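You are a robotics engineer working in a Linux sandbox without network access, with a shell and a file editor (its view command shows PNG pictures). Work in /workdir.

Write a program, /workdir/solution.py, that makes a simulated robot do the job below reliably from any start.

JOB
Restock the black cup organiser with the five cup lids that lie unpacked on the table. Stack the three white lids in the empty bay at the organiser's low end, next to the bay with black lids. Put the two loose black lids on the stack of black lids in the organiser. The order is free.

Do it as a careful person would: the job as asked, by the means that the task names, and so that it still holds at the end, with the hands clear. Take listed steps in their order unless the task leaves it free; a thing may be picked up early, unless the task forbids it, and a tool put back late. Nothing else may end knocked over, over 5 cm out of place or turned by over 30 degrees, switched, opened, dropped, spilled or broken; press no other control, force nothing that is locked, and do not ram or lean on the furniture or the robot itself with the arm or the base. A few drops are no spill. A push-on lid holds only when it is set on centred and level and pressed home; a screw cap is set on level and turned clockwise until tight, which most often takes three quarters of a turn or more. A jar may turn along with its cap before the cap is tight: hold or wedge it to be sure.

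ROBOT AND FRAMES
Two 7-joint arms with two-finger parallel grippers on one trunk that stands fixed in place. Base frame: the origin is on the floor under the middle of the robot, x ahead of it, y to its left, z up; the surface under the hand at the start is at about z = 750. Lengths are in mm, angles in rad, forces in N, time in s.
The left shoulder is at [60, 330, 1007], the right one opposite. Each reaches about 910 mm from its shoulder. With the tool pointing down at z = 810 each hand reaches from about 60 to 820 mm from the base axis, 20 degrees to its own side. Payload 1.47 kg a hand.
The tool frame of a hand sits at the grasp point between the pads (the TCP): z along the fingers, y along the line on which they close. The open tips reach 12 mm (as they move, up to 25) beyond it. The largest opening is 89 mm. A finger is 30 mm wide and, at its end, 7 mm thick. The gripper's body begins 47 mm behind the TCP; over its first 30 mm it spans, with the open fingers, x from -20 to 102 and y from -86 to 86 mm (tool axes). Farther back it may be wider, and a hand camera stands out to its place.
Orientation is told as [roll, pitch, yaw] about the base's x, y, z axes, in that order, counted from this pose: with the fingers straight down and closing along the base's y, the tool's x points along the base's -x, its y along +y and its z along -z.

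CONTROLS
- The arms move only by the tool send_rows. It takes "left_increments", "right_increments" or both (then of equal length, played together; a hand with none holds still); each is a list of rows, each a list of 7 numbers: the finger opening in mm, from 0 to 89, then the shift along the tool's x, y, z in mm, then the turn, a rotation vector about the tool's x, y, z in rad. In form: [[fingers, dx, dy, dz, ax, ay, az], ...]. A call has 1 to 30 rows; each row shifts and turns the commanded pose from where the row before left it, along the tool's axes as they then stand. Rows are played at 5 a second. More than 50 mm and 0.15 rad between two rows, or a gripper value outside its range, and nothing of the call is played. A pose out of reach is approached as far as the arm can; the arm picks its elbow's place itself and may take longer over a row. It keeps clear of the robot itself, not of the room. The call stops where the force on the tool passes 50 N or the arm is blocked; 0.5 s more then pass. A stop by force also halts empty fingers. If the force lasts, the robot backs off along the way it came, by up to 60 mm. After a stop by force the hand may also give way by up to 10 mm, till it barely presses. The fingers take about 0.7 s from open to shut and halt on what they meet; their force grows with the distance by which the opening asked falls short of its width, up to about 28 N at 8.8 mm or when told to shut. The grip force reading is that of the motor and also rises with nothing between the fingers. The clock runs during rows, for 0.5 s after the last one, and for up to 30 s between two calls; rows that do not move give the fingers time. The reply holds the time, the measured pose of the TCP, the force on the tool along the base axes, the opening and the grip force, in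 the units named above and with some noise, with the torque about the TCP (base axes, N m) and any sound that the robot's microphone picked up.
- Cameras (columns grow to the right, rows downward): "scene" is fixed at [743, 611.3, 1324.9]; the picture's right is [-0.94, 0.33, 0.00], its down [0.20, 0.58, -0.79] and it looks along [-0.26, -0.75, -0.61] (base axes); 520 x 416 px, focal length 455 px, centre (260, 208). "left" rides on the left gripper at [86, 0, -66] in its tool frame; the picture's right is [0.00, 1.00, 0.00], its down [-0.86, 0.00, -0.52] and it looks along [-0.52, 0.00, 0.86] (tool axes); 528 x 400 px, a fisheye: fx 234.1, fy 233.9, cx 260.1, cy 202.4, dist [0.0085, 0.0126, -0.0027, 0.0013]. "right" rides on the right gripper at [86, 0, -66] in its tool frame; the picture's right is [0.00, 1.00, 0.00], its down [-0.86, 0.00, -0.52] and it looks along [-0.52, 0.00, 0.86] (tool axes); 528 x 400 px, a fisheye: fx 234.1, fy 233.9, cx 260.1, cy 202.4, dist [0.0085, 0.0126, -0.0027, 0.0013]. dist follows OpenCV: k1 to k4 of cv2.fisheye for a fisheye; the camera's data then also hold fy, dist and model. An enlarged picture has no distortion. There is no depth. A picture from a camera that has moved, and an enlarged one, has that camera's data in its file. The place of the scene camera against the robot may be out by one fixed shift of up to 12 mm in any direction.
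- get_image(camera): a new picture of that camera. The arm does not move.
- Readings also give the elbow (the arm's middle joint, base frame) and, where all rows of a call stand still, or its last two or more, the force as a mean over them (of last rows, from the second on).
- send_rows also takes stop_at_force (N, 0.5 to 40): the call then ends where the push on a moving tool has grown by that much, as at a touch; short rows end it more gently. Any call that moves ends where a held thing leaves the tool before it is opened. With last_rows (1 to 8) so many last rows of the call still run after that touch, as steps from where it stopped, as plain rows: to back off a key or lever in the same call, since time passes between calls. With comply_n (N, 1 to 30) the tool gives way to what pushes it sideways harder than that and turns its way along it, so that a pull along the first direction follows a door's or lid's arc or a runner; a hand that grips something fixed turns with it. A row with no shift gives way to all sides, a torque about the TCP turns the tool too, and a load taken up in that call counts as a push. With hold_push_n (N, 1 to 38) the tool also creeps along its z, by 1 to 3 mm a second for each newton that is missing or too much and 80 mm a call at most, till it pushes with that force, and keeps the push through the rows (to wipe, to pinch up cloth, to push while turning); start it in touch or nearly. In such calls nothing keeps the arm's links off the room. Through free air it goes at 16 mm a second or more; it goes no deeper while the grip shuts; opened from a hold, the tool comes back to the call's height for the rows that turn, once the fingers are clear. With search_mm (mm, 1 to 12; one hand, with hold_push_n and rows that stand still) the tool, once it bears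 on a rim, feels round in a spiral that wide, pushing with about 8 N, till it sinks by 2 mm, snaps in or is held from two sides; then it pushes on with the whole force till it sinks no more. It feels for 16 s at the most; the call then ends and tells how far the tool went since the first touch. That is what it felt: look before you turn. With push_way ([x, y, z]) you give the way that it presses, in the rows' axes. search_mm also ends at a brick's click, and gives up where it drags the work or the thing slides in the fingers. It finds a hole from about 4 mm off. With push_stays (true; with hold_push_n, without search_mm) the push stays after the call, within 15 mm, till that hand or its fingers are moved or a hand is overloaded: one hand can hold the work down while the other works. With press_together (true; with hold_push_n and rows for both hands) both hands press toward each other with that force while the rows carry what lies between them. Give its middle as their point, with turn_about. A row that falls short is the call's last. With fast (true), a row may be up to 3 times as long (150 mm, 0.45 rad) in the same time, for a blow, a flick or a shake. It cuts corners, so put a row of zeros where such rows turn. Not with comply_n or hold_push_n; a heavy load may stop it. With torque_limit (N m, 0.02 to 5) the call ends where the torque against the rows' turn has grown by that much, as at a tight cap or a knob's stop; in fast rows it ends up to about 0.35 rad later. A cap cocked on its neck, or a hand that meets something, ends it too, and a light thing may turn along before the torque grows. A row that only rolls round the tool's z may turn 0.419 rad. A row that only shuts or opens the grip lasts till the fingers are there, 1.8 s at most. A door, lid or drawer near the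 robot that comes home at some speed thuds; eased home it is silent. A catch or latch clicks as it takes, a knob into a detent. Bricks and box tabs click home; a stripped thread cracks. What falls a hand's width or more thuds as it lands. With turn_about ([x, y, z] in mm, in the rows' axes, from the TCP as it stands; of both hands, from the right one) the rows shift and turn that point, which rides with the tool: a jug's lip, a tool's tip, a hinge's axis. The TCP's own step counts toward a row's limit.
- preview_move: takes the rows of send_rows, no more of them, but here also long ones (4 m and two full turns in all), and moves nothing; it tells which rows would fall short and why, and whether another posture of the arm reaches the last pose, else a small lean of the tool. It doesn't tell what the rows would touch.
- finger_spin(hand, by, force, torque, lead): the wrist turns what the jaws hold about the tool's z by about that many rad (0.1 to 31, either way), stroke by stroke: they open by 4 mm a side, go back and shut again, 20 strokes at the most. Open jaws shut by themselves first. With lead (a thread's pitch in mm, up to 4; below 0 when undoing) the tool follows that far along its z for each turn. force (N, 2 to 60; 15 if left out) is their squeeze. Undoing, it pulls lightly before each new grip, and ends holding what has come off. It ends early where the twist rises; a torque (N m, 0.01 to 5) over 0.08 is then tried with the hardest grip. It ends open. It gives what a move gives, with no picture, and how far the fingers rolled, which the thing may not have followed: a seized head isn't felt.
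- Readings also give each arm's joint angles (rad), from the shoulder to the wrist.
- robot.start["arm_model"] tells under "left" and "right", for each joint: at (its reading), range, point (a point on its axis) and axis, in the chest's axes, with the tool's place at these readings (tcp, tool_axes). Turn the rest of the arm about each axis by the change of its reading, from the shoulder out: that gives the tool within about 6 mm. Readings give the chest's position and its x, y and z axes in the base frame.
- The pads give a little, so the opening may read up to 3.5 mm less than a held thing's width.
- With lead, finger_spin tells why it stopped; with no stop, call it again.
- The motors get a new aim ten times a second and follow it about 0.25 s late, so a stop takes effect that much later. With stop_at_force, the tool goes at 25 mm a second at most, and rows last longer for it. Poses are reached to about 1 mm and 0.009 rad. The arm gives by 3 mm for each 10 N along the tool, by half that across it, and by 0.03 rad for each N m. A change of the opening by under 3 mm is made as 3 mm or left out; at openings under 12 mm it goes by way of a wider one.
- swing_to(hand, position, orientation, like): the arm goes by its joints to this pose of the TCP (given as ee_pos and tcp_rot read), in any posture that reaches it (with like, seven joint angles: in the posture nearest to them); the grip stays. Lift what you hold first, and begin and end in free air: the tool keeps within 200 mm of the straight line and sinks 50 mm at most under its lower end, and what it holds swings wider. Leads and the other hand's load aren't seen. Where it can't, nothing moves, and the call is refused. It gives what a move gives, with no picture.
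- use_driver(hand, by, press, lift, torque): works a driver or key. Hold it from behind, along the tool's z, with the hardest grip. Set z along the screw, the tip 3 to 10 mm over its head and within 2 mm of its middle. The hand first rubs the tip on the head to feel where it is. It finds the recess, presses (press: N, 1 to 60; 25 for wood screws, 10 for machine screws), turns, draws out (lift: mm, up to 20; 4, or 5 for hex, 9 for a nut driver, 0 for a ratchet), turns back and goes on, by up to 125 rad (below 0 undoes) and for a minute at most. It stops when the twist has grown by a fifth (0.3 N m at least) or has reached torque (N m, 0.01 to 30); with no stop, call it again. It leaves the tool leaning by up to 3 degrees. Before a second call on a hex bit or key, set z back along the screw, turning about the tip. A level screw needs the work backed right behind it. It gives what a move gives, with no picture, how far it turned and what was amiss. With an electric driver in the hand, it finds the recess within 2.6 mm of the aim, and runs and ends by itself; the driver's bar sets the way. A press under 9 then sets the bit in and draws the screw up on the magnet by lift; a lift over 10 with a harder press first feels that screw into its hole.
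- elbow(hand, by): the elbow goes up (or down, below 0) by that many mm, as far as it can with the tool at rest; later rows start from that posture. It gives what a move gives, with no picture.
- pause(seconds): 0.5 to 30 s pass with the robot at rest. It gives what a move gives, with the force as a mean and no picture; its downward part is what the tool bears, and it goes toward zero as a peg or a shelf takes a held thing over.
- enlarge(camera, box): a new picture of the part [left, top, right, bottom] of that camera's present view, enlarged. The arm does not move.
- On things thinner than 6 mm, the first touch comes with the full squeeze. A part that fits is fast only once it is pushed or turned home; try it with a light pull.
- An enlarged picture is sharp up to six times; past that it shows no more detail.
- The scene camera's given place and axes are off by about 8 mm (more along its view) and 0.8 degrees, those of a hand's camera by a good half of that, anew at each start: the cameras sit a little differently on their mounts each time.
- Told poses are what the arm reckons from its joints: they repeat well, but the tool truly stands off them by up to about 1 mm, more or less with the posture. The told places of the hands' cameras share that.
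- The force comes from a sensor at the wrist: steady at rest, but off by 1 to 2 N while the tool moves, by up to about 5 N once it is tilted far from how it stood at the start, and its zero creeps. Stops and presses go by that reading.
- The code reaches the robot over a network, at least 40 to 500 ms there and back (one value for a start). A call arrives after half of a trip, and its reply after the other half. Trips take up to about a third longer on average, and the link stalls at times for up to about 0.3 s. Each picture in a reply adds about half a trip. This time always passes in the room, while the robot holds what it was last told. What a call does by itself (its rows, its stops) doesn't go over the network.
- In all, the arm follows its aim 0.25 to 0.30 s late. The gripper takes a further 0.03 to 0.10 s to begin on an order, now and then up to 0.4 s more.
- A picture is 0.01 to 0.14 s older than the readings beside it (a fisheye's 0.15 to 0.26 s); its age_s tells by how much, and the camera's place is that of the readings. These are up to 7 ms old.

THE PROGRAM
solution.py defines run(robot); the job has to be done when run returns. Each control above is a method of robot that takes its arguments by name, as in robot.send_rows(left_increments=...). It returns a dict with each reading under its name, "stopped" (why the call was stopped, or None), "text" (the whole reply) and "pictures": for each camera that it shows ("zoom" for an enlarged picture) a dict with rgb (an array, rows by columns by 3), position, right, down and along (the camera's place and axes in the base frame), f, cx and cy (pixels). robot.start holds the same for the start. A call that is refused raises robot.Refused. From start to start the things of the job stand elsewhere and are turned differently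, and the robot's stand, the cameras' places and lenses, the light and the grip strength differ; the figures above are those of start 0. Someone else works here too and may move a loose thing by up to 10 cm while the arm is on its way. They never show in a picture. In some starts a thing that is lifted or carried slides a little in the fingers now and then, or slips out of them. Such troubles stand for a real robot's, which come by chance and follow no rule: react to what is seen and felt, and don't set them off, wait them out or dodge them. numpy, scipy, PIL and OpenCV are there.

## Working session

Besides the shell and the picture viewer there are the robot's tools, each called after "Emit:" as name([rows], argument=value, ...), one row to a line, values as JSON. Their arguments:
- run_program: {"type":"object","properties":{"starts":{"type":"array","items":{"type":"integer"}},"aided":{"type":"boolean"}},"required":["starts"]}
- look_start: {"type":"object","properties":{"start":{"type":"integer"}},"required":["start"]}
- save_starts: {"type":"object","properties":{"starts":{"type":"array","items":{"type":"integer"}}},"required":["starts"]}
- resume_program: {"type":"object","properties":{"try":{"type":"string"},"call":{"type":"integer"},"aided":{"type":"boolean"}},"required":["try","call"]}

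Start 0 reads:
clock: 0.0
left_ee_pos: [436.2, 155.4, 990.0]
left_tcp_rot: [0.0, 0.0, 0.0]
left_contact_force: [0.0, 0.0, 0.0]
left_torque: [0.0, 0.0, 0.0]
left_opening: 88.8
left_finger_force: 0.0
left_joint angles: [0.686, -0.202, -0.234, 2.183, -0.052, 1.155, -2.665]
left_elbow: [60.9, 345.0, 1304.0]
right_ee_pos: [591.5, -224.0, 980.7]
right_tcp_rot: [0.0, 0.0, 0.0]
right_contact_force: [0.0, 0.0, 0.0]
right_torque: [0.0, 0.0, 0.0]
right_opening: 88.8
right_finger_force: 0.0
right_joint angles: [-0.869, 0.744, 1.464, 1.662, -0.749, 1.431, -2.456]
right_elbow: [231.1, -451.1, 1218.9]
chest position: [0.1, -0.0, 1007.0]
chest axes: [[1.0, -0.0002, 0.0], [0.0002, 1.0, 0.0], [0.0, 0.0, 1.0]]
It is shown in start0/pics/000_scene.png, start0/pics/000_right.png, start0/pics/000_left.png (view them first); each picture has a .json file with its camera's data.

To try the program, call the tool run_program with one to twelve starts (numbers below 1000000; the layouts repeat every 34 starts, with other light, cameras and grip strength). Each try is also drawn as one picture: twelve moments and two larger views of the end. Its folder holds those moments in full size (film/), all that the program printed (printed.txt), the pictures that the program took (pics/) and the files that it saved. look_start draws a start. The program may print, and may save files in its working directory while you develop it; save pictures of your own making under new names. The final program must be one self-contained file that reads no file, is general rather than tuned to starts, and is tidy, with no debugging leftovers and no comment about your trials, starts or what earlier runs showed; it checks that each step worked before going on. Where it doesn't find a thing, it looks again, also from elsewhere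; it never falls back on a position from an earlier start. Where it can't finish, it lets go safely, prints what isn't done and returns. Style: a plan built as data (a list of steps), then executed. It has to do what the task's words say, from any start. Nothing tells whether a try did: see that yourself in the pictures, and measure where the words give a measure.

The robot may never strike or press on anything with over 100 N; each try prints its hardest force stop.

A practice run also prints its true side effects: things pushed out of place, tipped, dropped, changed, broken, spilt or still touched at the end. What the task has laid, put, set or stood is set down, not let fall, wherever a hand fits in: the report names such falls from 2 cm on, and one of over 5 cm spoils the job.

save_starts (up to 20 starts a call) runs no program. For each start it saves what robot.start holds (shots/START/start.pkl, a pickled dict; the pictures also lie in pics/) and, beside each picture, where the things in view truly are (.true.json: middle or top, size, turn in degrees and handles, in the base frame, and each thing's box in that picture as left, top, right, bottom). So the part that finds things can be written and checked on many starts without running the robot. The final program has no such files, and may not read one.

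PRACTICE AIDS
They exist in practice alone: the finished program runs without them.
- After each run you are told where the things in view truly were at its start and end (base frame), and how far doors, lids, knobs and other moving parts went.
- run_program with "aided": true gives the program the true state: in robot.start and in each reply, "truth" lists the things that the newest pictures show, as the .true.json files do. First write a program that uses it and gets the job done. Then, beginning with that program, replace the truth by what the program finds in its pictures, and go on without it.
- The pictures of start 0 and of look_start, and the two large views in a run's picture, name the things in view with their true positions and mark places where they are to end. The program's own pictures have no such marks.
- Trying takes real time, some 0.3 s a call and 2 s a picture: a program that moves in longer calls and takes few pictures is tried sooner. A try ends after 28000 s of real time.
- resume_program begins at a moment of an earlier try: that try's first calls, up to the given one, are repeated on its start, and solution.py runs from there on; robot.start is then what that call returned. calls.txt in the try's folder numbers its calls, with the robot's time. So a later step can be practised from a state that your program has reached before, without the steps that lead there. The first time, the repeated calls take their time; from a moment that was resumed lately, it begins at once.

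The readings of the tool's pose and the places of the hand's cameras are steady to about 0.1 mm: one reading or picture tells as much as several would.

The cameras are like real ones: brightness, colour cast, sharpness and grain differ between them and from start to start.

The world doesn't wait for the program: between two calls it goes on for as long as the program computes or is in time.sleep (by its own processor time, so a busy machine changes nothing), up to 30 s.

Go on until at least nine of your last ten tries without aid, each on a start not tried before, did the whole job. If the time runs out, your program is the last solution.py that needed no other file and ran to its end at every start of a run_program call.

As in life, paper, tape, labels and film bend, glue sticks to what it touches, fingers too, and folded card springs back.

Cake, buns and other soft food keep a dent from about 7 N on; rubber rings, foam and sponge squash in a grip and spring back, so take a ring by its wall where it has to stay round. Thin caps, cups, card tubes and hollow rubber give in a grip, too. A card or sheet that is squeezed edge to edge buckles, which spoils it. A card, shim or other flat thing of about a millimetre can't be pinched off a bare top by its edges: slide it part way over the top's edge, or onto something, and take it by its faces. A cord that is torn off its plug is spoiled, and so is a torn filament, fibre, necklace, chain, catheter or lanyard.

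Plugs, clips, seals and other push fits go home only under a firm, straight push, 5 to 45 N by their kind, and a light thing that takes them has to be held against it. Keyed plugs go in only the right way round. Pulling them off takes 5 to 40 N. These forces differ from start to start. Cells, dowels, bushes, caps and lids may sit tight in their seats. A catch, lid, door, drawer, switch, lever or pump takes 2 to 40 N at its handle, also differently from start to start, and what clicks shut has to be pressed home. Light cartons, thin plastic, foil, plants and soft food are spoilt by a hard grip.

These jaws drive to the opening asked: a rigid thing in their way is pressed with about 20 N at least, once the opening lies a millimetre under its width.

```bash
cd /workdir; ls -laR . | head -50; cat start0/pics/*.json; nproc; free -g; python3 -c "import sys, numpy, scipy, cv2, PIL; print(sys.version, numpy.__version__, scipy.__version__, cv2.__version__, PIL.__version__)"
```

```text
.:
total 16
drwxr-xr-x  4 agent agent 4096 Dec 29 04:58 .
drwxr-xr-x 22 root  root  4096 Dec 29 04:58 ..
drwxr-xr-x  2 agent agent 4096 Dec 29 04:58 pics
drwxr-xr-x  3 agent agent 4096 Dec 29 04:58 start0

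./pics:
total 8
drwxr-xr-x 2 agent agent 4096 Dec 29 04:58 .
drwxr-xr-x 4 agent agent 4096 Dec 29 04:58 ..

./start0:
total 12
drwxr-xr-x 3 agent agent 4096 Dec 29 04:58 .
drwxr-xr-x 4 agent agent 4096 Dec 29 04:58 ..
drwxr-xr-x 2 agent agent 4096 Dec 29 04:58 pics

./start0/pics:
total 840
drwxr-xr-x 2 agent agent   4096 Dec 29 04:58 .
drwxr-xr-x 3 agent agent   4096 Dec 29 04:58 ..
-rw-r--r-- 1 agent agent    269 Jan  1  1970 000_left.json
-rw-r--r-- 1 agent agent 277436 Jan  1  1970 000_left.png
-rw-r--r-- 1 agent agent    266 Jan  1  1970 000_right.json
-rw-r--r-- 1 agent agent 252604 Jan  1  1970 000_right.png
-rw-r--r-- 1 agent agent    194 Jan  1  1970 000_scene.json
-rw-r--r-- 1 agent agent 306455 Jan  1  1970 000_scene.png
{"position": [349.4, 155.5, 1055.3], "right": [0.0004, 1.0, 0.0009], "down": [0.8562, -0.0008, 0.5167], "along": [0.5167, 0.0006, -0.8562], "f": 234.1, "cx": 260.1, "cy": 202.4, "fy": 233.9, "dist": [0.0085, 0.0126, -0.0027, 0.0013], "model": "fisheye", "age_s": 0.222}{"position": [505.1, -223.7, 1046.6], "right": [0.0004, 1.0, 0.0002], "down": [0.856, -0.0004, 0.5168], "along": [0.5168, -0.0, -0.856], "f": 234.1, "cx": 260.1, "cy": 202.4, "fy": 233.9, "dist": [0.0085, 0.0126, -0.0027, 0.0013], "model": "fisheye", "age_s": 0.209}{"position": [743.0, 611.3, 1324.9], "right": [-0.9447, 0.328, 0.0], "down": [0.1998, 0.5755, -0.793], "along": [-0.2601, -0.7492, -0.6092], "f": 454.9, "cx": 260.0, "cy": 208.0, "age_s": 0.024}2
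               total        used        free      shared  buff/cache   available
Mem:               3           0           3           0           0           3
Swap:              0           0           0
3.13.15 (main, Aug  5 2026, 12:25:43) [GCC 15.3.0] 2.3.5 1.16.1 4.12.0 12.3.0
```

View /workdir/start0/pics/000_scene.png

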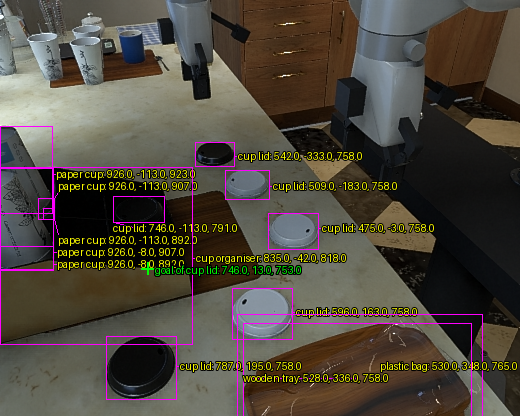

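View /workdir/start0/pics/000_right.png

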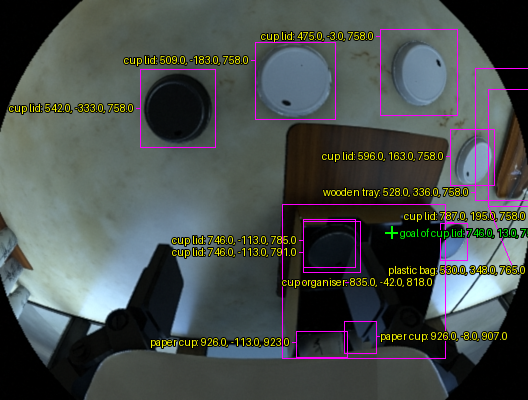

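View /workdir/start0/pics/000_left.png

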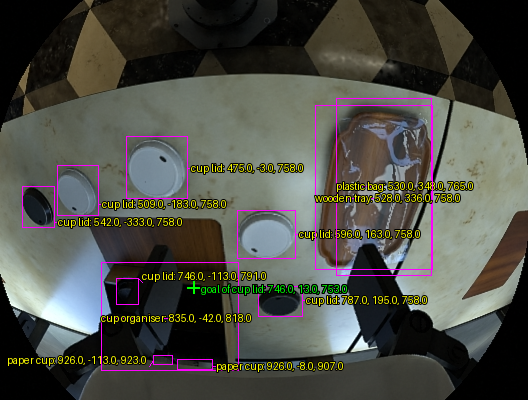

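Emit:
save_starts(starts=[0,1,2,3,4,5,6,7,8,9,10,11,12,13,14,15,16,17,18,19])

```text
shots/0: start.pkl, pics/000_scene.true.json, pics/000_right.true.json, pics/000_left.true.json
shots/1: start.pkl, pics/000_scene.true.json, pics/000_right.true.json, pics/000_left.true.json
shots/2: start.pkl, pics/000_scene.true.json, pics/000_right.true.json, pics/000_left.true.json
shots/3: start.pkl, pics/000_scene.true.json, pics/000_right.true.json, pics/000_left.true.json
shots/4: start.pkl, pics/000_scene.true.json, pics/000_right.true.json, pics/000_left.true.json
shots/5: start.pkl, pics/000_scene.true.json, pics/000_right.true.json, pics/000_left.true.json
shots/6: start.pkl, pics/000_scene.true.json, pics/000_right.true.json, pics/000_left.true.json
shots/7: start.pkl, pics/000_scene.true.json, pics/000_right.true.json, pics/000_left.true.json
shots/8: start.pkl, pics/000_scene.true.json, pics/000_right.true.json, pics/000_left.true.json
shots/9: start.pkl, pics/000_scene.true.json, pics/000_right.true.json, pics/000_left.true.json
shots/10: start.pkl, pics/000_scene.true.json, pics/000_right.true.json, pics/000_left.true.json
shots/11: start.pkl, pics/000_scene.true.json, pics/000_right.true.json, pics/000_left.true.json
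shots/12: start.pkl, pics/000_scene.true.json, pics/000_right.true.json, pics/000_left.true.json
shots/13: start.pkl, pics/000_scene.true.json, pics/000_right.true.json, pics/000_left.true.json
shots/14: start.pkl, pics/000_scene.true.json, pics/000_right.true.json, pics/000_left.true.json
shots/15: start.pkl, pics/000_scene.true.json, pics/000_right.true.json, pics/000_left.true.json
shots/16: start.pkl, pics/000_scene.true.json, pics/000_right.true.json, pics/000_left.true.json
shots/17: start.pkl, pics/000_scene.true.json, pics/000_right.true.json, pics/000_left.true.json
shots/18: start.pkl, pics/000_scene.true.json, pics/000_right.true.json, pics/000_left.true.json
shots/19: start.pkl, pics/000_scene.true.json, pics/000_right.true.json, pics/000_left.true.json
```

```bash
cd /workdir; ls -R shots/0; cat shots/0/pics/000_scene.true.json; echo; python3 -c "
import pickle
d=pickle.load(open('shots/0/start.pkl','rb'))
for k,v in d.items():
    if k=='pictures':
        for c,p in v.items(): print(c,{a:(b if a!='rgb' else b.shape) for a,b in p.items()})
    else: print(k,repr(v))
"
```

```text
shots/0:
pics
start.pkl

shots/0/pics:
000_left.json
000_left.png
000_left.true.json
000_right.json
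000_right.png
000_right.true.json
000_scene.json
000_scene.png
000_scene.true.json
{"time_s": 0.0, "things": [{"name": "cup lid", "centre": [596.0, 163.0, 758.0], "size": [95.0, 95.0, 17.0], "yaw": 48.0, "tilt": 0, "foot_top_z": [750.0, 767.0], "box": [232, 288, 292, 339]}, {"name": "front left organiser bay", "top": [746.0, 13.0, 753.0], "size": [136.0, 104.0], "yaw": -90.0}, {"name": "cup lid", "centre": [475.0, -3.0, 758.0], "size": [95.0, 95.0, 17.0], "yaw": -137.0, "tilt": 0, "foot_top_z": [750.0, 767.0], "box": [268, 213, 318, 249]}, {"name": "cup lid", "centre": [509.0, -183.0, 758.0], "size": [95.0, 95.0, 17.0], "yaw": 70.0, "tilt": 0, "foot_top_z": [750.0, 767.0], "box": [225, 170, 269, 199]}, {"name": "cup lid", "centre": [542.0, -333.0, 758.0], "size": [95.0, 95.0, 17.0], "yaw": 96.0, "tilt": 0, "foot_top_z": [750.0, 767.0], "box": [195, 142, 234, 166]}, {"name": "cup lid", "centre": [787.0, 195.0, 758.0], "size": [95.0, 95.0, 17.0], "yaw": -80.0, "tilt": 0, "foot_top_z": [750.0, 767.0], "box": [106, 336, 176, 399]}, {"name": "cup lid", "centre": [746.0, -113.0, 785.0], "size": [95.0, 95.0, 17.0], "yaw": 30.0, "tilt": 0, "foot_top_z": [777.0, 794.0]}, {"name": "cup lid", "centre": [746.0, -113.0, 791.0], "size": [95.0, 95.0, 17.0], "yaw": 120.0, "tilt": 0, "foot_top_z": [783.0, 800.0], "box": [113, 196, 164, 222]}, {"name": "plastic bag", "centre": [530.0, 348.0, 765.0], "corners": [[681.0, 302.0, 777.0], [655.0, 444.0, 773.0], [373.0, 390.0, 771.0], [400.0, 250.0, 773.0]], "top_z": 785.0, "box": [237, 314, 482, 416]}, {"name": "wooden tray", "centre": [528.0, 336.0, 758.0], "size": [180.0, 280.0, 16.0], "yaw": -90.0, "tilt": 0, "foot_top_z": [750.0, 766.0], "box": [243, 323, 471, 416]}, {"name": "paper cup", "centre": [926.0, -113.0, 923.0], "size": [90.0, 90.0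, 130.0], "yaw": 112.0, "tilt": 180, "foot_top_z": [858.0, 988.0], "box": [0, 126, 52, 213]}, {"name": "paper cup", "centre": [926.0, -113.0, 907.0], "size": [90.0, 90.0, 130.0], "yaw": 157.0, "tilt": 180, "foot_top_z": [842.0, 972.0], "box": [38, 198, 54, 219]}, {"name": "paper cup", "centre": [926.0, -113.0, 892.0], "size": [90.0, 90.0, 130.0], "yaw": -158.0, "tilt": 180, "foot_top_z": [827.0, 957.0], "box": [43, 208, 54, 219]}, {"name": "cup organiser", "centre": [835.0, -42.0, 818.0], "size": [254.0, 290.0, 136.0], "yaw": -90.0, "tilt": 0, "foot_top_z": [750.0, 886.0], "box": [0, 167, 192, 344]}, {"name": "paper cup", "centre": [926.0, -8.0, 907.0], "size": [90.0, 90.0, 130.0], "yaw": 67.0, "tilt": 180, "foot_top_z": [842.0, 972.0], "box": [0, 168, 53, 269]}, {"name": "paper cup", "centre": [926.0, -8.0, 892.0], "size": [90.0, 90.0, 130.0], "yaw": 112.0, "tilt": 180, "foot_top_z": [827.0, 957.0], "box": [0, 246, 53, 270]}]}
stopped None
text 'clock: 0.0\nleft_ee_pos: [436.2, 155.4, 990.0]\nleft_tcp_rot: [0.0, 0.0, 0.0]\nleft_contact_force: [0.0, 0.0, 0.0]\nleft_torque: [0.0, 0.0, 0.0]\nleft_opening: 88.8\nleft_finger_force: 0.0\nleft_joint angles: [0.686, -0.202, -0.234, 2.183, -0.052, 1.155, -2.665]\nleft_elbow: [60.9, 345.0, 1304.0]\nright_ee_pos: [591.5, -224.0, 980.7]\nright_tcp_rot: [0.0, 0.0, 0.0]\nright_contact_force: [0.0, 0.0, 0.0]\nright_torque: [0.0, 0.0, 0.0]\nright_opening: 88.8\nright_finger_force: 0.0\nright_joint angles: [-0.869, 0.744, 1.464, 1.662, -0.749, 1.431, -2.456]\nright_elbow: [231.1, -451.1, 1218.9]\nchest position: [0.1, -0.0, 1007.0]\nchest axes: [[1.0, -0.0002, 0.0], [0.0002, 1.0, 0.0], [0.0, 0.0, 1.0]]'
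clock 0.0
left_ee_pos [436.2, 155.4, 990.0]
left_tcp_rot [0.0, 0.0, 0.0]
left_contact_force [0.0, 0.0, 0.0]
left_torque [0.0, 0.0, 0.0]
left_opening 88.8
left_finger_force 0.0
left_joint angles [0.686, -0.202, -0.234, 2.183, -0.052, 1.155, -2.665]
left_elbow [60.9, 345.0, 1304.0]
right_ee_pos [591.5, -224.0, 980.7]
right_tcp_rot [0.0, 0.0, 0.0]
right_contact_force [0.0, 0.0, 0.0]
right_torque [0.0, 0.0, 0.0]
right_opening 88.8
right_finger_force 0.0
right_joint angles [-0.869, 0.744, 1.464, 1.662, -0.749, 1.431, -2.456]
right_elbow [231.1, -451.1, 1218.9]
chest position [0.1, -0.0, 1007.0]
chest axes [[1.0, -0.0002, 0.0], [0.0002, 1.0, 0.0], [0.0, 0.0, 1.0]]
scene {'position': array([ 743. ,  611.3, 1324.9]), 'right': array([-0.9447,  0.328 ,  0.    ]), 'down': array([ 0.1998,  0.5755, -0.793 ]), 'along': array([-0.2601, -0.7492, -0.6092]), 'f': 454.9, 'cx': 260.0, 'cy': 208.0, 'age_s': 0.024, 'rgb': (416, 520, 3)}
right {'position': array([ 505.1, -223.7, 1046.6]), 'right': array([4.e-04, 1.e+00, 2.e-04]), 'down': array([ 8.560e-01, -4.000e-04,  5.168e-01]), 'along': array([ 0.5168, -0.    , -0.856 ]), 'f': 234.1, 'cx': 260.1, 'cy': 202.4, 'fy': 233.9, 'dist': array([ 0.0085,  0.0126, -0.0027,  0.0013]), 'model': 'fisheye', 'age_s': 0.209, 'rgb': (400, 528, 3)}
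left {'position': array([ 349.4,  155.5, 1055.3]), 'right': array([4.e-04, 1.e+00, 9.e-04]), 'down': array([ 8.562e-01, -8.000e-04,  5.167e-01]), 'along': array([ 5.167e-01,  6.000e-04, -8.562e-01]), 'f': 234.1, 'cx': 260.1, 'cy': 202.4, 'fy': 233.9, 'dist': array([ 0.0085,  0.0126, -0.0027,  0.0013]), 'model': 'fisheye', 'age_s': 0.222, 'rgb': (400, 528, 3)}
arm_model {'left': {'at': [0.68661, -0.20246, -0.2344, 2.18411, -0.05166, 1.15541, -2.66442], 'range': [[-3.05433, 3.05433], [-2.02458, 2.05949], [-3.05433, 3.05433], [-0.05236, 3.15905], [-3.05433, 3.05433], [-1.65806, 3.10669], [-3.05433, 3.05433]], 'point': [[60.0, 330.0, 0.0], [60.0, 330.0, 0.0], [14.4, 367.3, 287.0], [60.8, 345.1, 297.3], [368.7, 190.3, 229.8], [368.7, 190.3, 229.8], [436.2, 155.4, 132.7]], 'axis': [[0.0, 0.0, -1.0], [0.6339, 0.7734, 0.0], [0.1555, -0.1275, -0.9796], [0.4406, 0.8965, -0.0467], [-0.8125, 0.4204, 0.4039], [0.4597, 0.8881, 0.0005], [0.0001, -0.0006, 1.0]], 'slides': [False, False, False, False, False, False, False], 'tcp': [436.2, 155.5, -17.1], 'tool_axes': [[-1.0, 0.0005, 0.0001], [0.0005, 1.0, 0.0006], [-0.0001, 0.0006, -1.0]]}, 'right': {'at': [-0.86848, 0.74421, 1.46398, 1.6619, -0.74805, 1.43152, -2.4555], 'range': [[-3.05433, 3.05433], [-2.02458, 2.05949], [-3.05433, 3.05433], [-0.05236, 3.15905], [-3.05433, 3.05433], [-1.65806, 3.10669], [-3.05433, 3.05433]], 'point': [[60.0, -330.0, 0.0], [60.0, -330.0, 0.0], [188.2, -481.5, 215.6], [230.7, -450.9, 211.8], [532.7, -272.0, 220.5], [532.7, -272.0, 220.5], [591.6, -223.9, 123.5]], 'axis': [[0.0, 0.0, 1.0], [0.7633, 0.646, 0.0], [0.4376, -0.517, 0.7357], [-0.3911, 0.6273, 0.6735], [0.7665, 0.627, -0.1388], [-0.6332, 0.774, -0.0003], [0.0002, -0.0002, -1.0]], 'slides': [False, False, False, False, False, False, False], 'tcp':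 [591.6, -223.9, -26.3], 'tool_axes': [[-1.0, 0.0004, -0.0002], [0.0004, 1.0, -0.0002], [0.0002, -0.0002, -1.0]]}}
```

Emit:
save_starts(starts=[20,21,22,23,24,25,26,27,28,29,30,31,32,33])

```text
shots/20: start.pkl, pics/000_scene.true.json, pics/000_right.true.json, pics/000_left.true.json
shots/21: start.pkl, pics/000_scene.true.json, pics/000_right.true.json, pics/000_left.true.json
shots/22: start.pkl, pics/000_scene.true.json, pics/000_right.true.json, pics/000_left.true.json
shots/23: start.pkl, pics/000_scene.true.json, pics/000_right.true.json, pics/000_left.true.json
shots/24: start.pkl, pics/000_scene.true.json, pics/000_right.true.json, pics/000_left.true.json
shots/25: start.pkl, pics/000_scene.true.json, pics/000_right.true.json, pics/000_left.true.json
shots/26: start.pkl, pics/000_scene.true.json, pics/000_right.true.json, pics/000_left.true.json
shots/27: start.pkl, pics/000_scene.true.json, pics/000_right.true.json, pics/000_left.true.json
shots/28: start.pkl, pics/000_scene.true.json, pics/000_right.true.json, pics/000_left.true.json
shots/29: start.pkl, pics/000_scene.true.json, pics/000_right.true.json, pics/000_left.true.json
shots/30: start.pkl, pics/000_scene.true.json, pics/000_right.true.json, pics/000_left.true.json
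shots/31: start.pkl, pics/000_scene.true.json, pics/000_right.true.json, pics/000_left.true.json
shots/32: start.pkl, pics/000_scene.true.json, pics/000_right.true.json, pics/000_left.true.json
shots/33: start.pkl, pics/000_scene.true.json, pics/000_right.true.json, pics/000_left.true.json
```

```bash
cd /workdir; mkdir -p dev; cat > dev/summ.py <<'E'
import json,pickle,glob
for s in range(34):
    d=pickle.load(open(f'shots/{s}/start.pkl','rb'))
    T={}
    for c in ['scene','left','right']:
        for t in json.load(open(f'shots/{s}/pics/000_{c}.true.json'))['things']:
            T[(t['name'],tuple(t.get('centre',t.get('top',[]))))]=t
    print('---',s,d['left_ee_pos'],d['right_ee_pos'],d['left_tcp_rot'],d['right_tcp_rot'],d['pictures']['scene']['position'],d['chest position'])
    print('  lids',[tuple(int(a) for a in k[1]) for k in T if k[0]=='cup lid'], set(tuple(t['size']) for k,t in T.items() if k[0]=='cup lid'))
    for k,t in T.items():
        if k[0] not in('cup lid','paper cup'): print('  ',k,t.get('size'),t.get('yaw'))
    print('   cups',[tuple(int(a) for a in k[1]) for k in T if k[0]=='paper cup'])
E
python3 dev/summ.py
```

```text
--- 0 [436.2, 155.4, 990.0] [591.5, -224.0, 980.7] [0.0, 0.0, 0.0] [0.0, 0.0, 0.0] [ 743.   611.3 1324.9] [0.1, -0.0, 1007.0]
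  lids [(596, 163, 758), (475, -3, 758), (509, -183, 758), (542, -333, 758), (787, 195, 758), (746, -113, 785), (746, -113, 791)] {(95.0, 95.0, 17.0)}
   ('front left organiser bay', (746.0, 13.0, 753.0)) [136.0, 104.0] -90.0
   ('plastic bag', (530.0, 348.0, 765.0)) None None
   ('wooden tray', (528.0, 336.0, 758.0)) [180.0, 280.0, 16.0] -90.0
   ('cup organiser', (835.0, -42.0, 818.0)) [254.0, 290.0, 136.0] -90.0
   cups [(926, -113, 923), (926, -113, 907), (926, -113, 892), (926, -8, 907), (926, -8, 892)]
--- 1 [434.9, 240.9, 1054.9] [440.8, -141.5, 1047.0] [0.0, 0.0, 0.0] [0.0, 0.0, 0.0] [ 911.6  596.1 1812.5] [0.1, -0.0, 1007.0]
  lids [(535, 224, 758), (478, 78, 758), (390, -128, 758), (517, -261, 758), (680, 280, 758), (696, -13, 785), (696, -13, 791)] {(95.0, 95.0, 17.0)}
   ('front left organiser bay', (696.0, 113.0, 753.0)) [136.0, 104.0] -90.0
   ('plastic bag', (480.0, 448.0, 765.0)) None None
   ('wooden tray', (478.0, 436.0, 758.0)) [180.0, 280.0, 16.0] -90.0
   cups []
--- 2 [391.3, 245.8, 1078.8] [375.4, -111.1, 1077.5] [-0.002, 0.002, -0.002] [0.0, 0.0, -0.001] [ 601.3 -634.3 1311.3] [0.1, -0.0, 1007.0]
  lids [(516, 266, 758), (420, 100, 758), (465, -62, 758), (536, -203, 758), (666, 365, 758), (646, -13, 785), (646, -13, 791)] {(95.0, 95.0, 17.0)}
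   ('front left organiser bay', (646.0, 113.0, 753.0)) [136.0, 104.0] -90.0
   ('plastic bag', (430.0, 448.0, 765.0)) None None
   ('wooden tray', (428.0, 436.0, 758.0)) [180.0, 280.0, 16.0] -90.0
   cups []
--- 3 [488.4, 216.8, 969.3] [564.3, -240.9, 975.0] [0.0, 0.0, 0.002] [0.0, 0.0, 0.0] [ 868.1  466.2 1433.9] [0.0, -0.0, 1007.0]
  lids [(560, 221, 758), (401, 49, 758), (393, -139, 758), (576, -305, 758), (719, 232, 758), (696, -63, 785), (696, -63, 791)] {(95.0, 95.0, 17.0)}
   ('front left organiser bay', (696.0, 63.0, 753.0)) [136.0, 104.0] -90.0
   ('plastic bag', (480.0, 398.0, 765.0)) None None
   ('wooden tray', (478.0, 386.0, 758.0)) [180.0, 280.0, 16.0] -90.0
   ('cup organiser', (785.0, 8.0, 818.0)) [254.0, 290.0, 136.0] -90.0
   cups [(876, -63, 923), (876, -63, 907), (876, -63, 892), (876, 42, 907), (876, 42, 892)]
--- 4 [414.7, 204.4, 1051.8] [374.9, -112.7, 1072.4] [0.0, 0.0, -0.002] [0.0, 0.0, 0.0] [ 791.9 -301.  1590.5] [-0.0, 0.0, 1007.0]
  lids [(445, 261, 758), (340, 78, 758), (372, -77, 758), (584, -226, 758), (607, 274, 758), (646, -13, 785), (646, -13, 791)] {(95.0, 95.0, 17.0)}
   ('front left organiser bay', (646.0, 113.0, 753.0)) [136.0, 104.0] -90.0
   ('front right organiser bay', (645.0, -13.0, 753.0)) [104.0, 104.0] -90.0
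   ('plastic bag', (430.0, 448.0, 765.0)) None None
   ('wooden tray', (428.0, 436.0, 758.0)) [180.0, 280.0, 16.0] -90.0
   cups [(826, 92, 907), (826, 92, 892)]
--- 5 [418.2, 275.4, 1078.5] [448.5, -114.4, 993.5] [0.0, 0.0, 0.0] [0.0, 0.0, 0.0] [ 758.6  560.8 1456.8] [-0.1, 0.0, 1007.1]
  lids [(528, 217, 758), (321, 114, 758), (318, -75, 758), (463, -205, 758), (658, 294, 758), (646, -63, 785), (646, -63, 791)] {(95.0, 95.0, 17.0)}
   ('front left organiser bay', (646.0, 63.0, 753.0)) [136.0, 104.0] -90.0
   ('front right organiser bay', (645.0, -63.0, 753.0)) [104.0, 104.0] -90.0
   ('plastic bag', (430.0, 398.0, 765.0)) None None
   ('wooden tray', (428.0, 386.0, 758.0)) [180.0, 280.0, 16.0] -90.0
   ('cup organiser', (735.0, 8.0, 818.0)) [254.0, 290.0, 136.0] -90.0
   cups [(826, -63, 923), (826, -63, 907), (826, -63, 892), (826, 42, 907)]
--- 6 [402.7, 228.4, 1074.4] [481.6, -104.1, 1005.8] [0.0, 0.0, 0.0] [0.0, 0.0, -0.002] [ 868.2 -320.7 1540.9] [0.0, 0.2, 1007.1]
  lids [(487, 256, 758), (420, 99, 758), (426, -140, 758), (577, -230, 758), (695, 284, 758), (696, -13, 785), (696, -13, 791)] {(95.0, 95.0, 17.0)}
   ('front left organiser bay', (696.0, 113.0, 753.0)) [136.0, 104.0] -90.0
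   ('front right organiser bay', (695.0, -13.0, 753.0)) [104.0, 104.0] -90.0
   ('plastic bag', (480.0, 448.0, 765.0)) None None
   ('wooden tray', (478.0, 436.0, 758.0)) [180.0, 280.0, 16.0] -90.0
   ('cup organiser', (785.0, 58.0, 818.0)) [254.0, 290.0, 136.0] -90.0
   cups [(876, -13, 923), (876, -13, 907), (876, -13, 892), (876, 92, 907)]
--- 7 [409.1, 216.3, 1054.8] [428.8, -175.1, 1027.9] [0.0, 0.0, 0.0] [0.0, 0.0, -0.002] [ 908.   509.5 1369.8] [-0.0, -0.0, 1007.1]
  lids [(549, 186, 758), (388, 153, 758), (397, -96, 758), (585, -171, 758), (680, 280, 758), (696, -13, 785), (696, -13, 791)] {(95.0, 95.0, 17.0)}
   ('front left organiser bay', (696.0, 113.0, 753.0)) [136.0, 104.0] -90.0
   ('plastic bag', (480.0, 448.0, 765.0)) None None
   ('wooden tray', (478.0, 436.0, 758.0)) [180.0, 280.0, 16.0] -90.0
   cups []
--- 8 [459.8, 272.0, 1020.1] [535.5, -216.9, 983.8] [0.0, 0.0, 0.0] [0.0, 0.0, 0.0] [ 974.4  145.4 1559.5] [0.1, -0.1, 1006.8]
  lids [(503, 206, 758), (431, 51, 758), (380, -79, 758), (513, -134, 758), (779, 204, 758), (696, -63, 785), (696, -63, 791)] {(95.0, 95.0, 17.0)}
   ('front left organiser bay', (696.0, 63.0, 753.0)) [136.0, 104.0] -90.0
   ('front right organiser bay', (695.0, -63.0, 753.0)) [104.0, 104.0] -90.0
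   ('plastic bag', (480.0, 398.0, 765.0)) None None
   ('wooden tray', (478.0, 386.0, 758.0)) [180.0, 280.0, 16.0] -90.0
   cups [(876, -63, 923), (876, -63, 907), (876, -63, 892), (876, -63, 876), (876, -63, 860)]
--- 9 [437.6, 149.7, 1057.1] [419.3, -195.8, 1069.1] [0.0, 0.0, 0.0] [0.0, 0.0, 0.0] [ 111.3  611.1 1310.3] [0.0, 0.0, 1006.9]
  lids [(486, 141, 758), (399, -15, 758), (328, -198, 758), (591, -260, 758), (651, 156, 758), (646, -113, 785), (646, -113, 791)] {(95.0, 95.0, 17.0)}
   ('front left organiser bay', (646.0, 13.0, 753.0)) [136.0, 104.0] -90.0
   ('plastic bag', (430.0, 348.0, 765.0)) None None
   ('wooden tray', (428.0, 336.0, 758.0)) [180.0, 280.0, 16.0] -90.0
   cups [(826, -113, 923), (826, -8, 907), (826, -113, 907)]
--- 10 [461.7, 248.8, 1049.6] [434.7, -159.0, 1025.4] [0.0, 0.0, 0.0] [0.0, 0.0, 0.0] [ 769.6 -492.7 1467.1] [0.2, -0.1, 1006.9]
  lids [(442, 187, 758), (420, 50, 758), (401, -83, 758), (573, -226, 758), (650, 342, 758), (646, -63, 785), (646, -63, 791)] {(95.0, 95.0, 17.0)}
   ('front left organiser bay', (646.0, 63.0, 753.0)) [136.0, 104.0] -90.0
   ('front right organiser bay', (645.0, -63.0, 753.0)) [104.0, 104.0] -90.0
   ('plastic bag', (430.0, 398.0, 765.0)) None None
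   ('wooden tray', (428.0, 386.0, 758.0)) [180.0, 280.0, 16.0] -90.0
   ('cup organiser', (735.0, 8.0, 818.0)) [254.0, 290.0, 136.0] -90.0
   cups [(826, -63, 923), (826, -63, 907), (826, -63, 892), (826, 42, 907)]
--- 11 [440.5, 142.0, 1026.8] [487.4, -248.4, 972.8] [0.0, 0.0, 0.0] [0.0, 0.0, 0.0] [ 682.2  493.9 1486.3] [0.2, 0.0, 1007.1]
  lids [(563, 80, 758), (349, 26, 758), (398, -111, 758), (534, -327, 758), (680, 230, 758), (696, -63, 785), (696, -63, 791)] {(95.0, 95.0, 17.0)}
   ('front left organiser bay', (696.0, 63.0, 753.0)) [136.0, 104.0] -90.0
   ('plastic bag', (480.0, 398.0, 765.0)) None None
   ('wooden tray', (478.0, 386.0, 758.0)) [180.0, 280.0, 16.0] -90.0
   cups [(876, -63, 923), (876, -63, 907), (876, -63, 892)]
--- 12 [402.4, 228.1, 1034.4] [371.9, -122.3, 1073.8] [0.0, 0.0, 0.0] [0.0, 0.0, 0.0] [ 435.6 -578.3 1453.9] [-0.1, 0.1, 1007.0]
  lids [(560, 268, 758), (539, 92, 758), (492, -67, 758), (611, -220, 758), (698, 280, 758), (696, -13, 785), (696, -13, 791)] {(95.0, 95.0, 17.0)}
   ('front left organiser bay', (696.0, 113.0, 753.0)) [136.0, 104.0] -90.0
   ('plastic bag', (480.0, 448.0, 765.0)) None None
   ('wooden tray', (478.0, 436.0, 758.0)) [180.0, 280.0, 16.0] -90.0
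   cups []
--- 13 [432.1, 234.0, 1079.4] [450.6, -104.6, 1025.4] [0.0, -0.001, 0.0] [0.0, 0.0, 0.0] [ 637.3  513.  1563.8] [0.0, 0.0, 1007.1]
  lids [(544, 163, 758), (396, 145, 758), (469, 13, 758), (602, -185, 758), (742, 294, 758), (696, -13, 785), (696, -13, 791)] {(95.0, 95.0, 17.0)}
   ('front left organiser bay', (696.0, 113.0, 753.0)) [136.0, 104.0] -90.0
   ('plastic bag', (480.0, 448.0, 765.0)) None None
   ('wooden tray', (478.0, 436.0, 758.0)) [180.0, 280.0, 16.0] -89.0
   cups [(876, -13, 923), (876, -13, 907), (876, -13, 892)]
--- 14 [386.6, 254.3, 1078.0] [490.2, -144.8, 973.0] [0.002, 0.0, 0.0] [0.0, 0.0, -0.002] [ 782.3  513.9 1489.5] [0.0, -0.1, 1006.9]
  lids [(589, 157, 758), (429, 116, 758), (486, -58, 758), (547, -203, 758), (746, 264, 758), (746, -13, 785), (746, -13, 791)] {(95.0, 95.0, 17.0)}
   ('front left organiser bay', (746.0, 113.0, 753.0)) [136.0, 104.0] -90.0
   ('plastic bag', (530.0, 448.0, 765.0)) None None
   ('wooden tray', (528.0, 436.0, 758.0)) [180.0, 280.0, 16.0] -90.0
   cups []
--- 15 [493.4, 251.3, 983.1] [446.0, -123.7, 1016.5] [0.001, -0.002, 0.0] [0.0, 0.0, 0.0] [ 709.8  589.9 1488.1] [0.0, -0.0, 1007.0]
  lids [(566, 191, 758), (480, 61, 758), (452, -89, 758), (653, -259, 758), (755, 275, 758), (696, -63, 785), (696, -63, 791)] {(95.0, 95.0, 17.0)}
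   ('front left organiser bay', (696.0, 63.0, 753.0)) [136.0, 104.0] -90.0
   ('front right organiser bay', (695.0, -63.0, 753.0)) [104.0, 104.0] -90.0
   ('plastic bag', (480.0, 398.0, 765.0)) None None
   ('wooden tray', (478.0, 386.0, 758.0)) [180.0, 280.0, 16.0] -90.0
   cups [(876, 42, 907), (876, -63, 923), (876, 42, 892), (876, -63, 907), (876, 42, 876)]
--- 16 [436.9, 153.3, 1016.5] [480.9, -235.6, 1009.9] [0.0, 0.0, 0.0] [-0.003, -0.003, -0.002] [ 888.7  299.2 1521. ] [-0.1, -0.1, 1007.1]
  lids [(528, 172, 758), (340, 78, 758), (372, -133, 758), (429, -304, 758), (721, 190, 758), (646, -113, 785), (646, -113, 791)] {(95.0, 95.0, 17.0)}
   ('front left organiser bay', (646.0, 13.0, 753.0)) [136.0, 104.0] -90.0
   ('front right organiser bay', (645.0, -113.0, 753.0)) [104.0, 104.0] -90.0
   ('plastic bag', (430.0, 348.0, 765.0)) None None
   ('wooden tray', (428.0, 336.0, 758.0)) [180.0, 280.0, 16.0] -90.0
   ('cup organiser', (735.0, -42.0, 818.0)) [254.0, 290.0, 136.0] -90.0
   cups [(826, -113, 923), (826, -113, 907), (826, -113, 892), (826, -113, 876)]
--- 17 [414.0, 207.0, 1063.0] [373.2, -116.2, 1072.9] [0.0, -0.002, -0.002] [-0.002, 0.0, 0.003] [ 575.9  663.5 1409.4] [0.0, 0.2, 1007.0]
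  lids [(550, 170, 758), (402, 141, 758), (382, -72, 758), (510, -210, 758), (716, 252, 758), (696, -63, 785), (696, -63, 791)] {(95.0, 95.0, 17.0)}
   ('front left organiser bay', (696.0, 63.0, 753.0)) [136.0, 104.0] -90.0
   ('front right organiser bay', (696.0, -63.0, 753.0)) [104.0, 104.0] -90.0
   ('plastic bag', (480.0, 398.0, 765.0)) None None
   ('wooden tray', (478.0, 386.0, 758.0)) [180.0, 280.0, 16.0] -89.0
   cups []
--- 18 [394.8, 242.3, 1057.7] [440.6, -143.6, 1001.6] [0.0, -0.001, 0.002] [-0.002, 0.0, -0.004] [ 616.  -426.5 1572.3] [0.0, 0.1, 1007.1]
  lids [(569, 177, 758), (470, 50, 758), (451, -84, 758), (601, -224, 758), (741, 321, 758), (696, -63, 785), (696, -63, 791)] {(95.0, 95.0, 17.0)}
   ('front left organiser bay', (696.0, 63.0, 753.0)) [136.0, 104.0] -90.0
   ('front right organiser bay', (695.0, -63.0, 753.0)) [104.0, 104.0] -90.0
   ('plastic bag', (480.0, 398.0, 765.0)) None None
   ('wooden tray', (478.0, 386.0, 758.0)) [180.0, 280.0, 16.0] -90.0
   cups [(876, -63, 923), (876, -63, 907)]
--- 19 [599.4, 246.8, 976.4] [494.6, -224.5, 975.8] [0.0, 0.0, 0.0] [0.0, 0.0, 0.0] [ 925.5  429.8 1486.4] [-0.2, 0.0, 1007.0]
  lids [(519, 201, 758), (456, 29, 758), (453, -85, 758), (584, -219, 758), (715, 314, 758), (696, -63, 779), (696, -63, 785), (696, -63, 791)] {(95.0, 95.0, 17.0)}
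   ('front left organiser bay', (696.0, 63.0, 753.0)) [136.0, 104.0] -90.0
   ('front right organiser bay', (695.0, -63.0, 753.0)) [104.0, 104.0] -90.0
   ('plastic bag', (480.0, 398.0, 765.0)) None None
   ('wooden tray', (478.0, 386.0, 758.0)) [180.0, 280.0, 16.0] -90.0
   cups [(876, 42, 907), (876, 42, 892), (876, 42, 876), (876, 42, 860)]
--- 20 [431.7, 167.3, 1007.5] [442.6, -134.5, 988.9] [0.0, 0.0, 0.004] [0.0, 0.0, 0.0] [ 939.8 -316.4 1536.5] [0.2, 0.0, 1006.9]
  lids [(529, 199, 758), (482, 62, 758), (448, -87, 758), (537, -326, 758), (696, 208, 758), (696, -63, 785), (696, -63, 791)] {(95.0, 95.0, 17.0)}
   ('front left organiser bay', (696.0, 63.0, 753.0)) [136.0, 104.0] -90.0
   ('front right organiser bay', (696.0, -63.0, 753.0)) [104.0, 104.0] -90.0
   ('plastic bag', (480.0, 398.0, 765.0)) None None
   ('wooden tray', (478.0, 386.0, 758.0)) [180.0, 280.0, 16.0] -89.0
   ('cup organiser', (785.0, 8.0, 818.0)) [254.0, 290.0, 136.0] -90.0
   cups [(876, -63, 923), (876, -63, 907)]
--- 21 [447.1, 119.8, 1025.8] [403.7, -228.1, 1069.2] [0.0, 0.0, 0.0] [0.002, -0.002, -0.005] [ 670.8 -471.9 1540.8] [-0.1, -0.2, 1007.0]
  lids [(470, 140, 758), (452, -23, 758), (340, -222, 758), (490, -334, 758), (595, 149, 758), (646, -113, 785), (646, -113, 791)] {(95.0, 95.0, 17.0)}
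   ('front left organiser bay', (646.0, 13.0, 753.0)) [136.0, 104.0] -90.0
   ('front right organiser bay', (645.0, -113.0, 753.0)) [104.0, 104.0] -90.0
   ('plastic bag', (430.0, 348.0, 765.0)) None None
   ('wooden tray', (428.0, 336.0, 758.0)) [180.0, 280.0, 16.0] -90.0
   ('cup organiser', (735.0, -42.0, 818.0)) [254.0, 290.0, 136.0] -90.0
   cups [(826, -8, 907), (826, -8, 892), (826, -8, 876)]
--- 22 [556.4, 302.6, 978.5] [443.2, -133.5, 1004.9] [0.0, 0.0, 0.0] [0.0, 0.0, 0.0] [ 855.3  423.6 1492.3] [0.0, 0.0, 1007.1]
  lids [(539, 235, 758), (385, 56, 758), (412, -123, 758), (591, -272, 758), (735, 233, 758), (696, -63, 785), (696, -63, 791)] {(95.0, 95.0, 17.0)}
   ('front left organiser bay', (696.0, 63.0, 753.0)) [136.0, 104.0] -90.0
   ('plastic bag', (480.0, 398.0, 765.0)) None None
   ('wooden tray', (478.0, 386.0, 758.0)) [180.0, 280.0, 16.0] -89.0
   ('cup organiser', (785.0, 8.0, 818.0)) [254.0, 290.0, 136.0] -90.0
   cups [(876, 42, 907), (876, 42, 892), (876, 42, 876), (876, 42, 860), (876, -63, 923)]
--- 23 [488.2, 217.2, 999.0] [421.1, -192.2, 1074.0] [0.0, -0.002, 0.0] [0.0, 0.0, 0.0] [ 861.5 -456.4 1454.1] [-0.0, -0.1, 1007.1]
  lids [(421, 228, 758), (337, 69, 758), (340, -74, 758), (452, -230, 758), (696, 230, 758), (646, -63, 785), (646, -63, 791)] {(95.0, 95.0, 17.0)}
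   ('front left organiser bay', (646.0, 63.0, 753.0)) [136.0, 104.0] -90.0
   ('front right organiser bay', (645.0, -63.0, 753.0)) [104.0, 104.0] -90.0
   ('plastic bag', (430.0, 398.0, 765.0)) None None
   ('wooden tray', (428.0, 386.0, 758.0)) [180.0, 280.0, 16.0] -90.0
   ('cup organiser', (735.0, 8.0, 818.0)) [254.0, 290.0, 136.0] -90.0
   cups [(826, 42, 907), (826, 42, 892), (826, -63, 923), (826, -63, 907)]
--- 24 [478.7, 236.5, 1007.8] [412.2, -211.3, 1071.3] [0.002, 0.001, 0.002] [0.001, -0.002, -0.002] [ 920.9  527.1 1331.7] [-0.0, 0.2, 1007.0]
  lids [(509, 167, 758), (398, 48, 758), (386, -134, 758), (506, -281, 758), (705, 250, 758), (696, -63, 785), (696, -63, 791)] {(95.0, 95.0, 17.0)}
   ('front left organiser bay', (696.0, 63.0, 753.0)) [136.0, 104.0] -90.0
   ('front right organiser bay', (695.0, -63.0, 753.0)) [104.0, 104.0] -90.0
   ('plastic bag', (480.0, 398.0, 765.0)) None None
   ('wooden tray', (478.0, 386.0, 758.0)) [180.0, 280.0, 16.0] -90.0
   cups [(876, 42, 907)]
--- 25 [448.2, 273.8, 1065.5] [437.4, -148.8, 1016.2] [-0.002, 0.0, -0.002] [-0.002, 0.002, 0.002] [ 738.3 -432.7 1513.9] [-0.1, -0.0, 1007.0]
  lids [(542, 232, 758), (427, 102, 758), (481, -105, 758), (659, -181, 758), (760, 297, 758), (696, -13, 785), (696, -13, 791)] {(95.0, 95.0, 17.0)}
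   ('front left organiser bay', (696.0, 113.0, 753.0)) [136.0, 104.0] -90.0
   ('front right organiser bay', (695.0, -13.0, 753.0)) [104.0, 104.0] -90.0
   ('plastic bag', (480.0, 448.0, 765.0)) None None
   ('wooden tray', (478.0, 436.0, 758.0)) [180.0, 280.0, 16.0] -90.0
   cups []
--- 26 [445.8, 256.3, 1066.6] [422.3, -189.7, 1050.1] [0.005, 0.0, -0.004] [0.0, -0.002, -0.002] [ 981.6  424.9 1432.1] [-0.1, -0.1, 1007.0]
  lids [(569, 224, 758), (440, 29, 758), (520, -90, 758), (582, -244, 758), (772, 240, 758), (746, -63, 785), (746, -63, 791)] {(95.0, 95.0, 17.0)}
   ('front left organiser bay', (746.0, 63.0, 753.0)) [136.0, 104.0] -90.0
   ('front right organiser bay', (745.0, -63.0, 753.0)) [104.0, 104.0] -90.0
   ('plastic bag', (530.0, 398.0, 765.0)) None None
   ('wooden tray', (528.0, 386.0, 758.0)) [180.0, 280.0, 16.0] -90.0
   cups []
--- 27 [420.0, 192.9, 1047.5] [590.2, -186.4, 975.2] [0.0, 0.0, -0.002] [0.0, 0.0, 0.0] [ 909.   553.2 1397.8] [0.1, -0.0, 1007.1]
  lids [(590, 166, 758), (520, 50, 758), (481, -85, 758), (598, -283, 758), (749, 285, 758), (746, -63, 785), (746, -63, 791)] {(95.0, 95.0, 17.0)}
   ('front left organiser bay', (746.0, 63.0, 753.0)) [136.0, 104.0] -90.0
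   ('plastic bag', (530.0, 398.0, 765.0)) None None
   ('wooden tray', (528.0, 386.0, 758.0)) [180.0, 280.0, 16.0] -90.0
   ('cup organiser', (835.0, 8.0, 818.0)) [254.0, 290.0, 136.0] -90.0
   cups [(926, -63, 923), (926, -63, 907), (926, 42, 907), (926, 42, 892), (926, 42, 876)]
--- 28 [461.1, 298.6, 989.2] [438.2, -149.7, 1069.2] [0.0, -0.002, 0.0] [0.0, -0.001, -0.002] [ 645.4 -560.8 1433.2] [-0.1, 0.0, 1007.0]
  lids [(519, 271, 758), (384, 102, 758), (383, -72, 758), (460, -229, 758), (672, 286, 758), (646, -13, 785), (646, -13, 791)] {(95.0, 95.0, 17.0)}
   ('front left organiser bay', (646.0, 113.0, 753.0)) [136.0, 104.0] -90.0
   ('front right organiser bay', (645.0, -13.0, 753.0)) [104.0, 104.0] -90.0
   ('plastic bag', (430.0, 448.0, 765.0)) None None
   ('wooden tray', (428.0, 436.0, 758.0)) [180.0, 280.0, 16.0] -90.0
   ('cup organiser', (735.0, 58.0, 818.0)) [254.0, 290.0, 136.0] -90.0
   cups [(826, 92, 907), (826, 92, 892), (826, -13, 923), (826, -13, 907)]
--- 29 [436.4, 153.6, 1025.7] [579.3, -204.4, 971.3] [0.0, 0.0, 0.0] [0.0, 0.0, 0.0] [  30.1 -401.1 1477.8] [0.2, -0.0, 1007.2]
  lids [(566, 107, 758), (395, 53, 758), (366, -122, 758), (497, -234, 758), (680, 230, 758), (696, -63, 785), (696, -63, 791)] {(95.0, 95.0, 17.0)}
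   ('front left organiser bay', (696.0, 63.0, 753.0)) [136.0, 104.0] -90.0
   ('plastic bag', (480.0, 398.0, 765.0)) None None
   ('wooden tray', (478.0, 386.0, 758.0)) [180.0, 280.0, 16.0] -90.0
   ('cup organiser', (785.0, 8.0, 818.0)) [254.0, 290.0, 136.0] -90.0
   cups [(876, -63, 923), (876, 42, 907)]
--- 30 [451.9, 241.5, 1030.0] [418.6, -197.9, 1049.3] [0.0, 0.0, 0.0] [0.002, 0.0, -0.003] [ 842.2 -414.8 1549.9] [0.2, -0.2, 1007.0]
  lids [(587, 213, 758), (553, 34, 758), (520, -90, 758), (592, -244, 758), (784, 310, 758), (746, -63, 785), (746, -63, 791)] {(95.0, 95.0, 17.0)}
   ('front left organiser bay', (746.0, 63.0, 753.0)) [136.0, 104.0] -90.0
   ('plastic bag', (530.0, 398.0, 765.0)) None None
   ('wooden tray', (528.0, 386.0, 758.0)) [180.0, 280.0, 16.0] -90.0
   cups []
--- 31 [364.4, 141.7, 1077.3] [565.3, -289.8, 996.6] [0.0, 0.0, -0.003] [0.0, -0.002, 0.0] [ 799.5  344.5 1594.1] [0.2, 0.0, 1006.9]
  lids [(557, 132, 758), (414, 5, 758), (455, -146, 758), (693, -267, 758), (755, 188, 758), (746, -113, 785), (746, -113, 791)] {(95.0, 95.0, 17.0)}
   ('front left organiser bay', (746.0, 13.0, 753.0)) [136.0, 104.0] -90.0
   ('plastic bag', (530.0, 348.0, 765.0)) None None
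   ('wooden tray', (528.0, 336.0, 758.0)) [180.0, 280.0, 16.0] -90.0
   ('cup organiser', (835.0, -42.0, 818.0)) [254.0, 290.0, 136.0] -90.0
   cups [(926, -113, 923), (926, -113, 907), (926, -113, 892), (926, -113, 876)]
--- 32 [612.2, 200.9, 973.7] [410.8, -213.6, 1077.5] [0.002, -0.002, -0.004] [0.0, 0.0, -0.002] [ 799.7 -511.5 1524. ] [-0.1, -0.1, 1006.9]
  lids [(608, 152, 758), (538, 8, 758), (466, -170, 758), (707, -254, 758), (749, 146, 758), (746, -113, 785), (746, -113, 791)] {(95.0, 95.0, 17.0)}
   ('front left organiser bay', (746.0, 13.0, 753.0)) [136.0, 104.0] -90.0
   ('front right organiser bay', (745.0, -113.0, 753.0)) [104.0, 104.0] -90.0
   ('plastic bag', (530.0, 348.0, 765.0)) None None
   ('wooden tray', (528.0, 336.0, 758.0)) [180.0, 280.0, 16.0] -90.0
   ('cup organiser', (835.0, -42.0, 818.0)) [254.0, 290.0, 136.0] -90.0
   cups [(926, -8, 907), (926, -8, 892), (926, -8, 876), (926, -113, 923)]
--- 33 [420.3, 193.5, 1033.6] [431.2, -168.2, 1005.8] [0.0, 0.0, 0.0] [0.0, 0.0, -0.002] [ 798.1  411.4 1536.7] [-0.1, 0.1, 1006.8]
  lids [(540, 199, 758), (489, 42, 758), (361, -100, 758), (512, -293, 758), (723, 234, 758), (696, -63, 785), (696, -63, 791)] {(95.0, 95.0, 17.0)}
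   ('front left organiser bay', (696.0, 63.0, 753.0)) [136.0, 104.0] -90.0
   ('plastic bag', (480.0, 398.0, 765.0)) None None
   ('wooden tray', (478.0, 386.0, 758.0)) [180.0, 280.0, 16.0] -90.0
   cups []
```

```bash
cd /workdir; cat > dev/mont.py <<'E'
import sys,cv2,numpy as np
def mont(files,cols,out,scale=1,gamma=1):
    ims=[cv2.imread(f) for f in files]
    h=max(i.shape[0] for i in ims);w=max(i.shape[1] for i in ims)
    rows=(len(ims)+cols-1)//cols
    M=np.zeros((rows*h,cols*w,3),np.uint8)
    for k,i in enumerate(ims):
        if gamma!=1: i=(255*(i/255.)**gamma).astype(np.uint8)
        i=i.copy();cv2.putText(i,files[k][-32:],(3,12),0,0.4,(0,255,255))
        M[k//cols*h:k//cols*h+i.shape[0],k%cols*w:k%cols*w+i.shape[1]]=i
    if scale!=1: M=cv2.resize(M,None,fx=scale,fy=scale,interpolation=cv2.INTER_CUBIC if scale>1 else cv2.INTER_AREA)
    cv2.imwrite(out,M)
if __name__=='__main__':
    mont(sys.argv[5:],int(sys.argv[2]),sys.argv[1],float(sys.argv[3]),float(sys.argv[4]))
E
python3 dev/mont.py dev/m1.png 3 1 0.8 $(for s in 0 1 2 3 4 5 6 7 8; do echo shots/$s/pics/000_scene.png; done)
python3 dev/mont.py dev/m2.png 2 1.7 0.7 shots/0/pics/000_right.png shots/0/pics/000_left.png shots/1/pics/000_right.png shots/1/pics/000_left.png
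```

```text
(no output)
```

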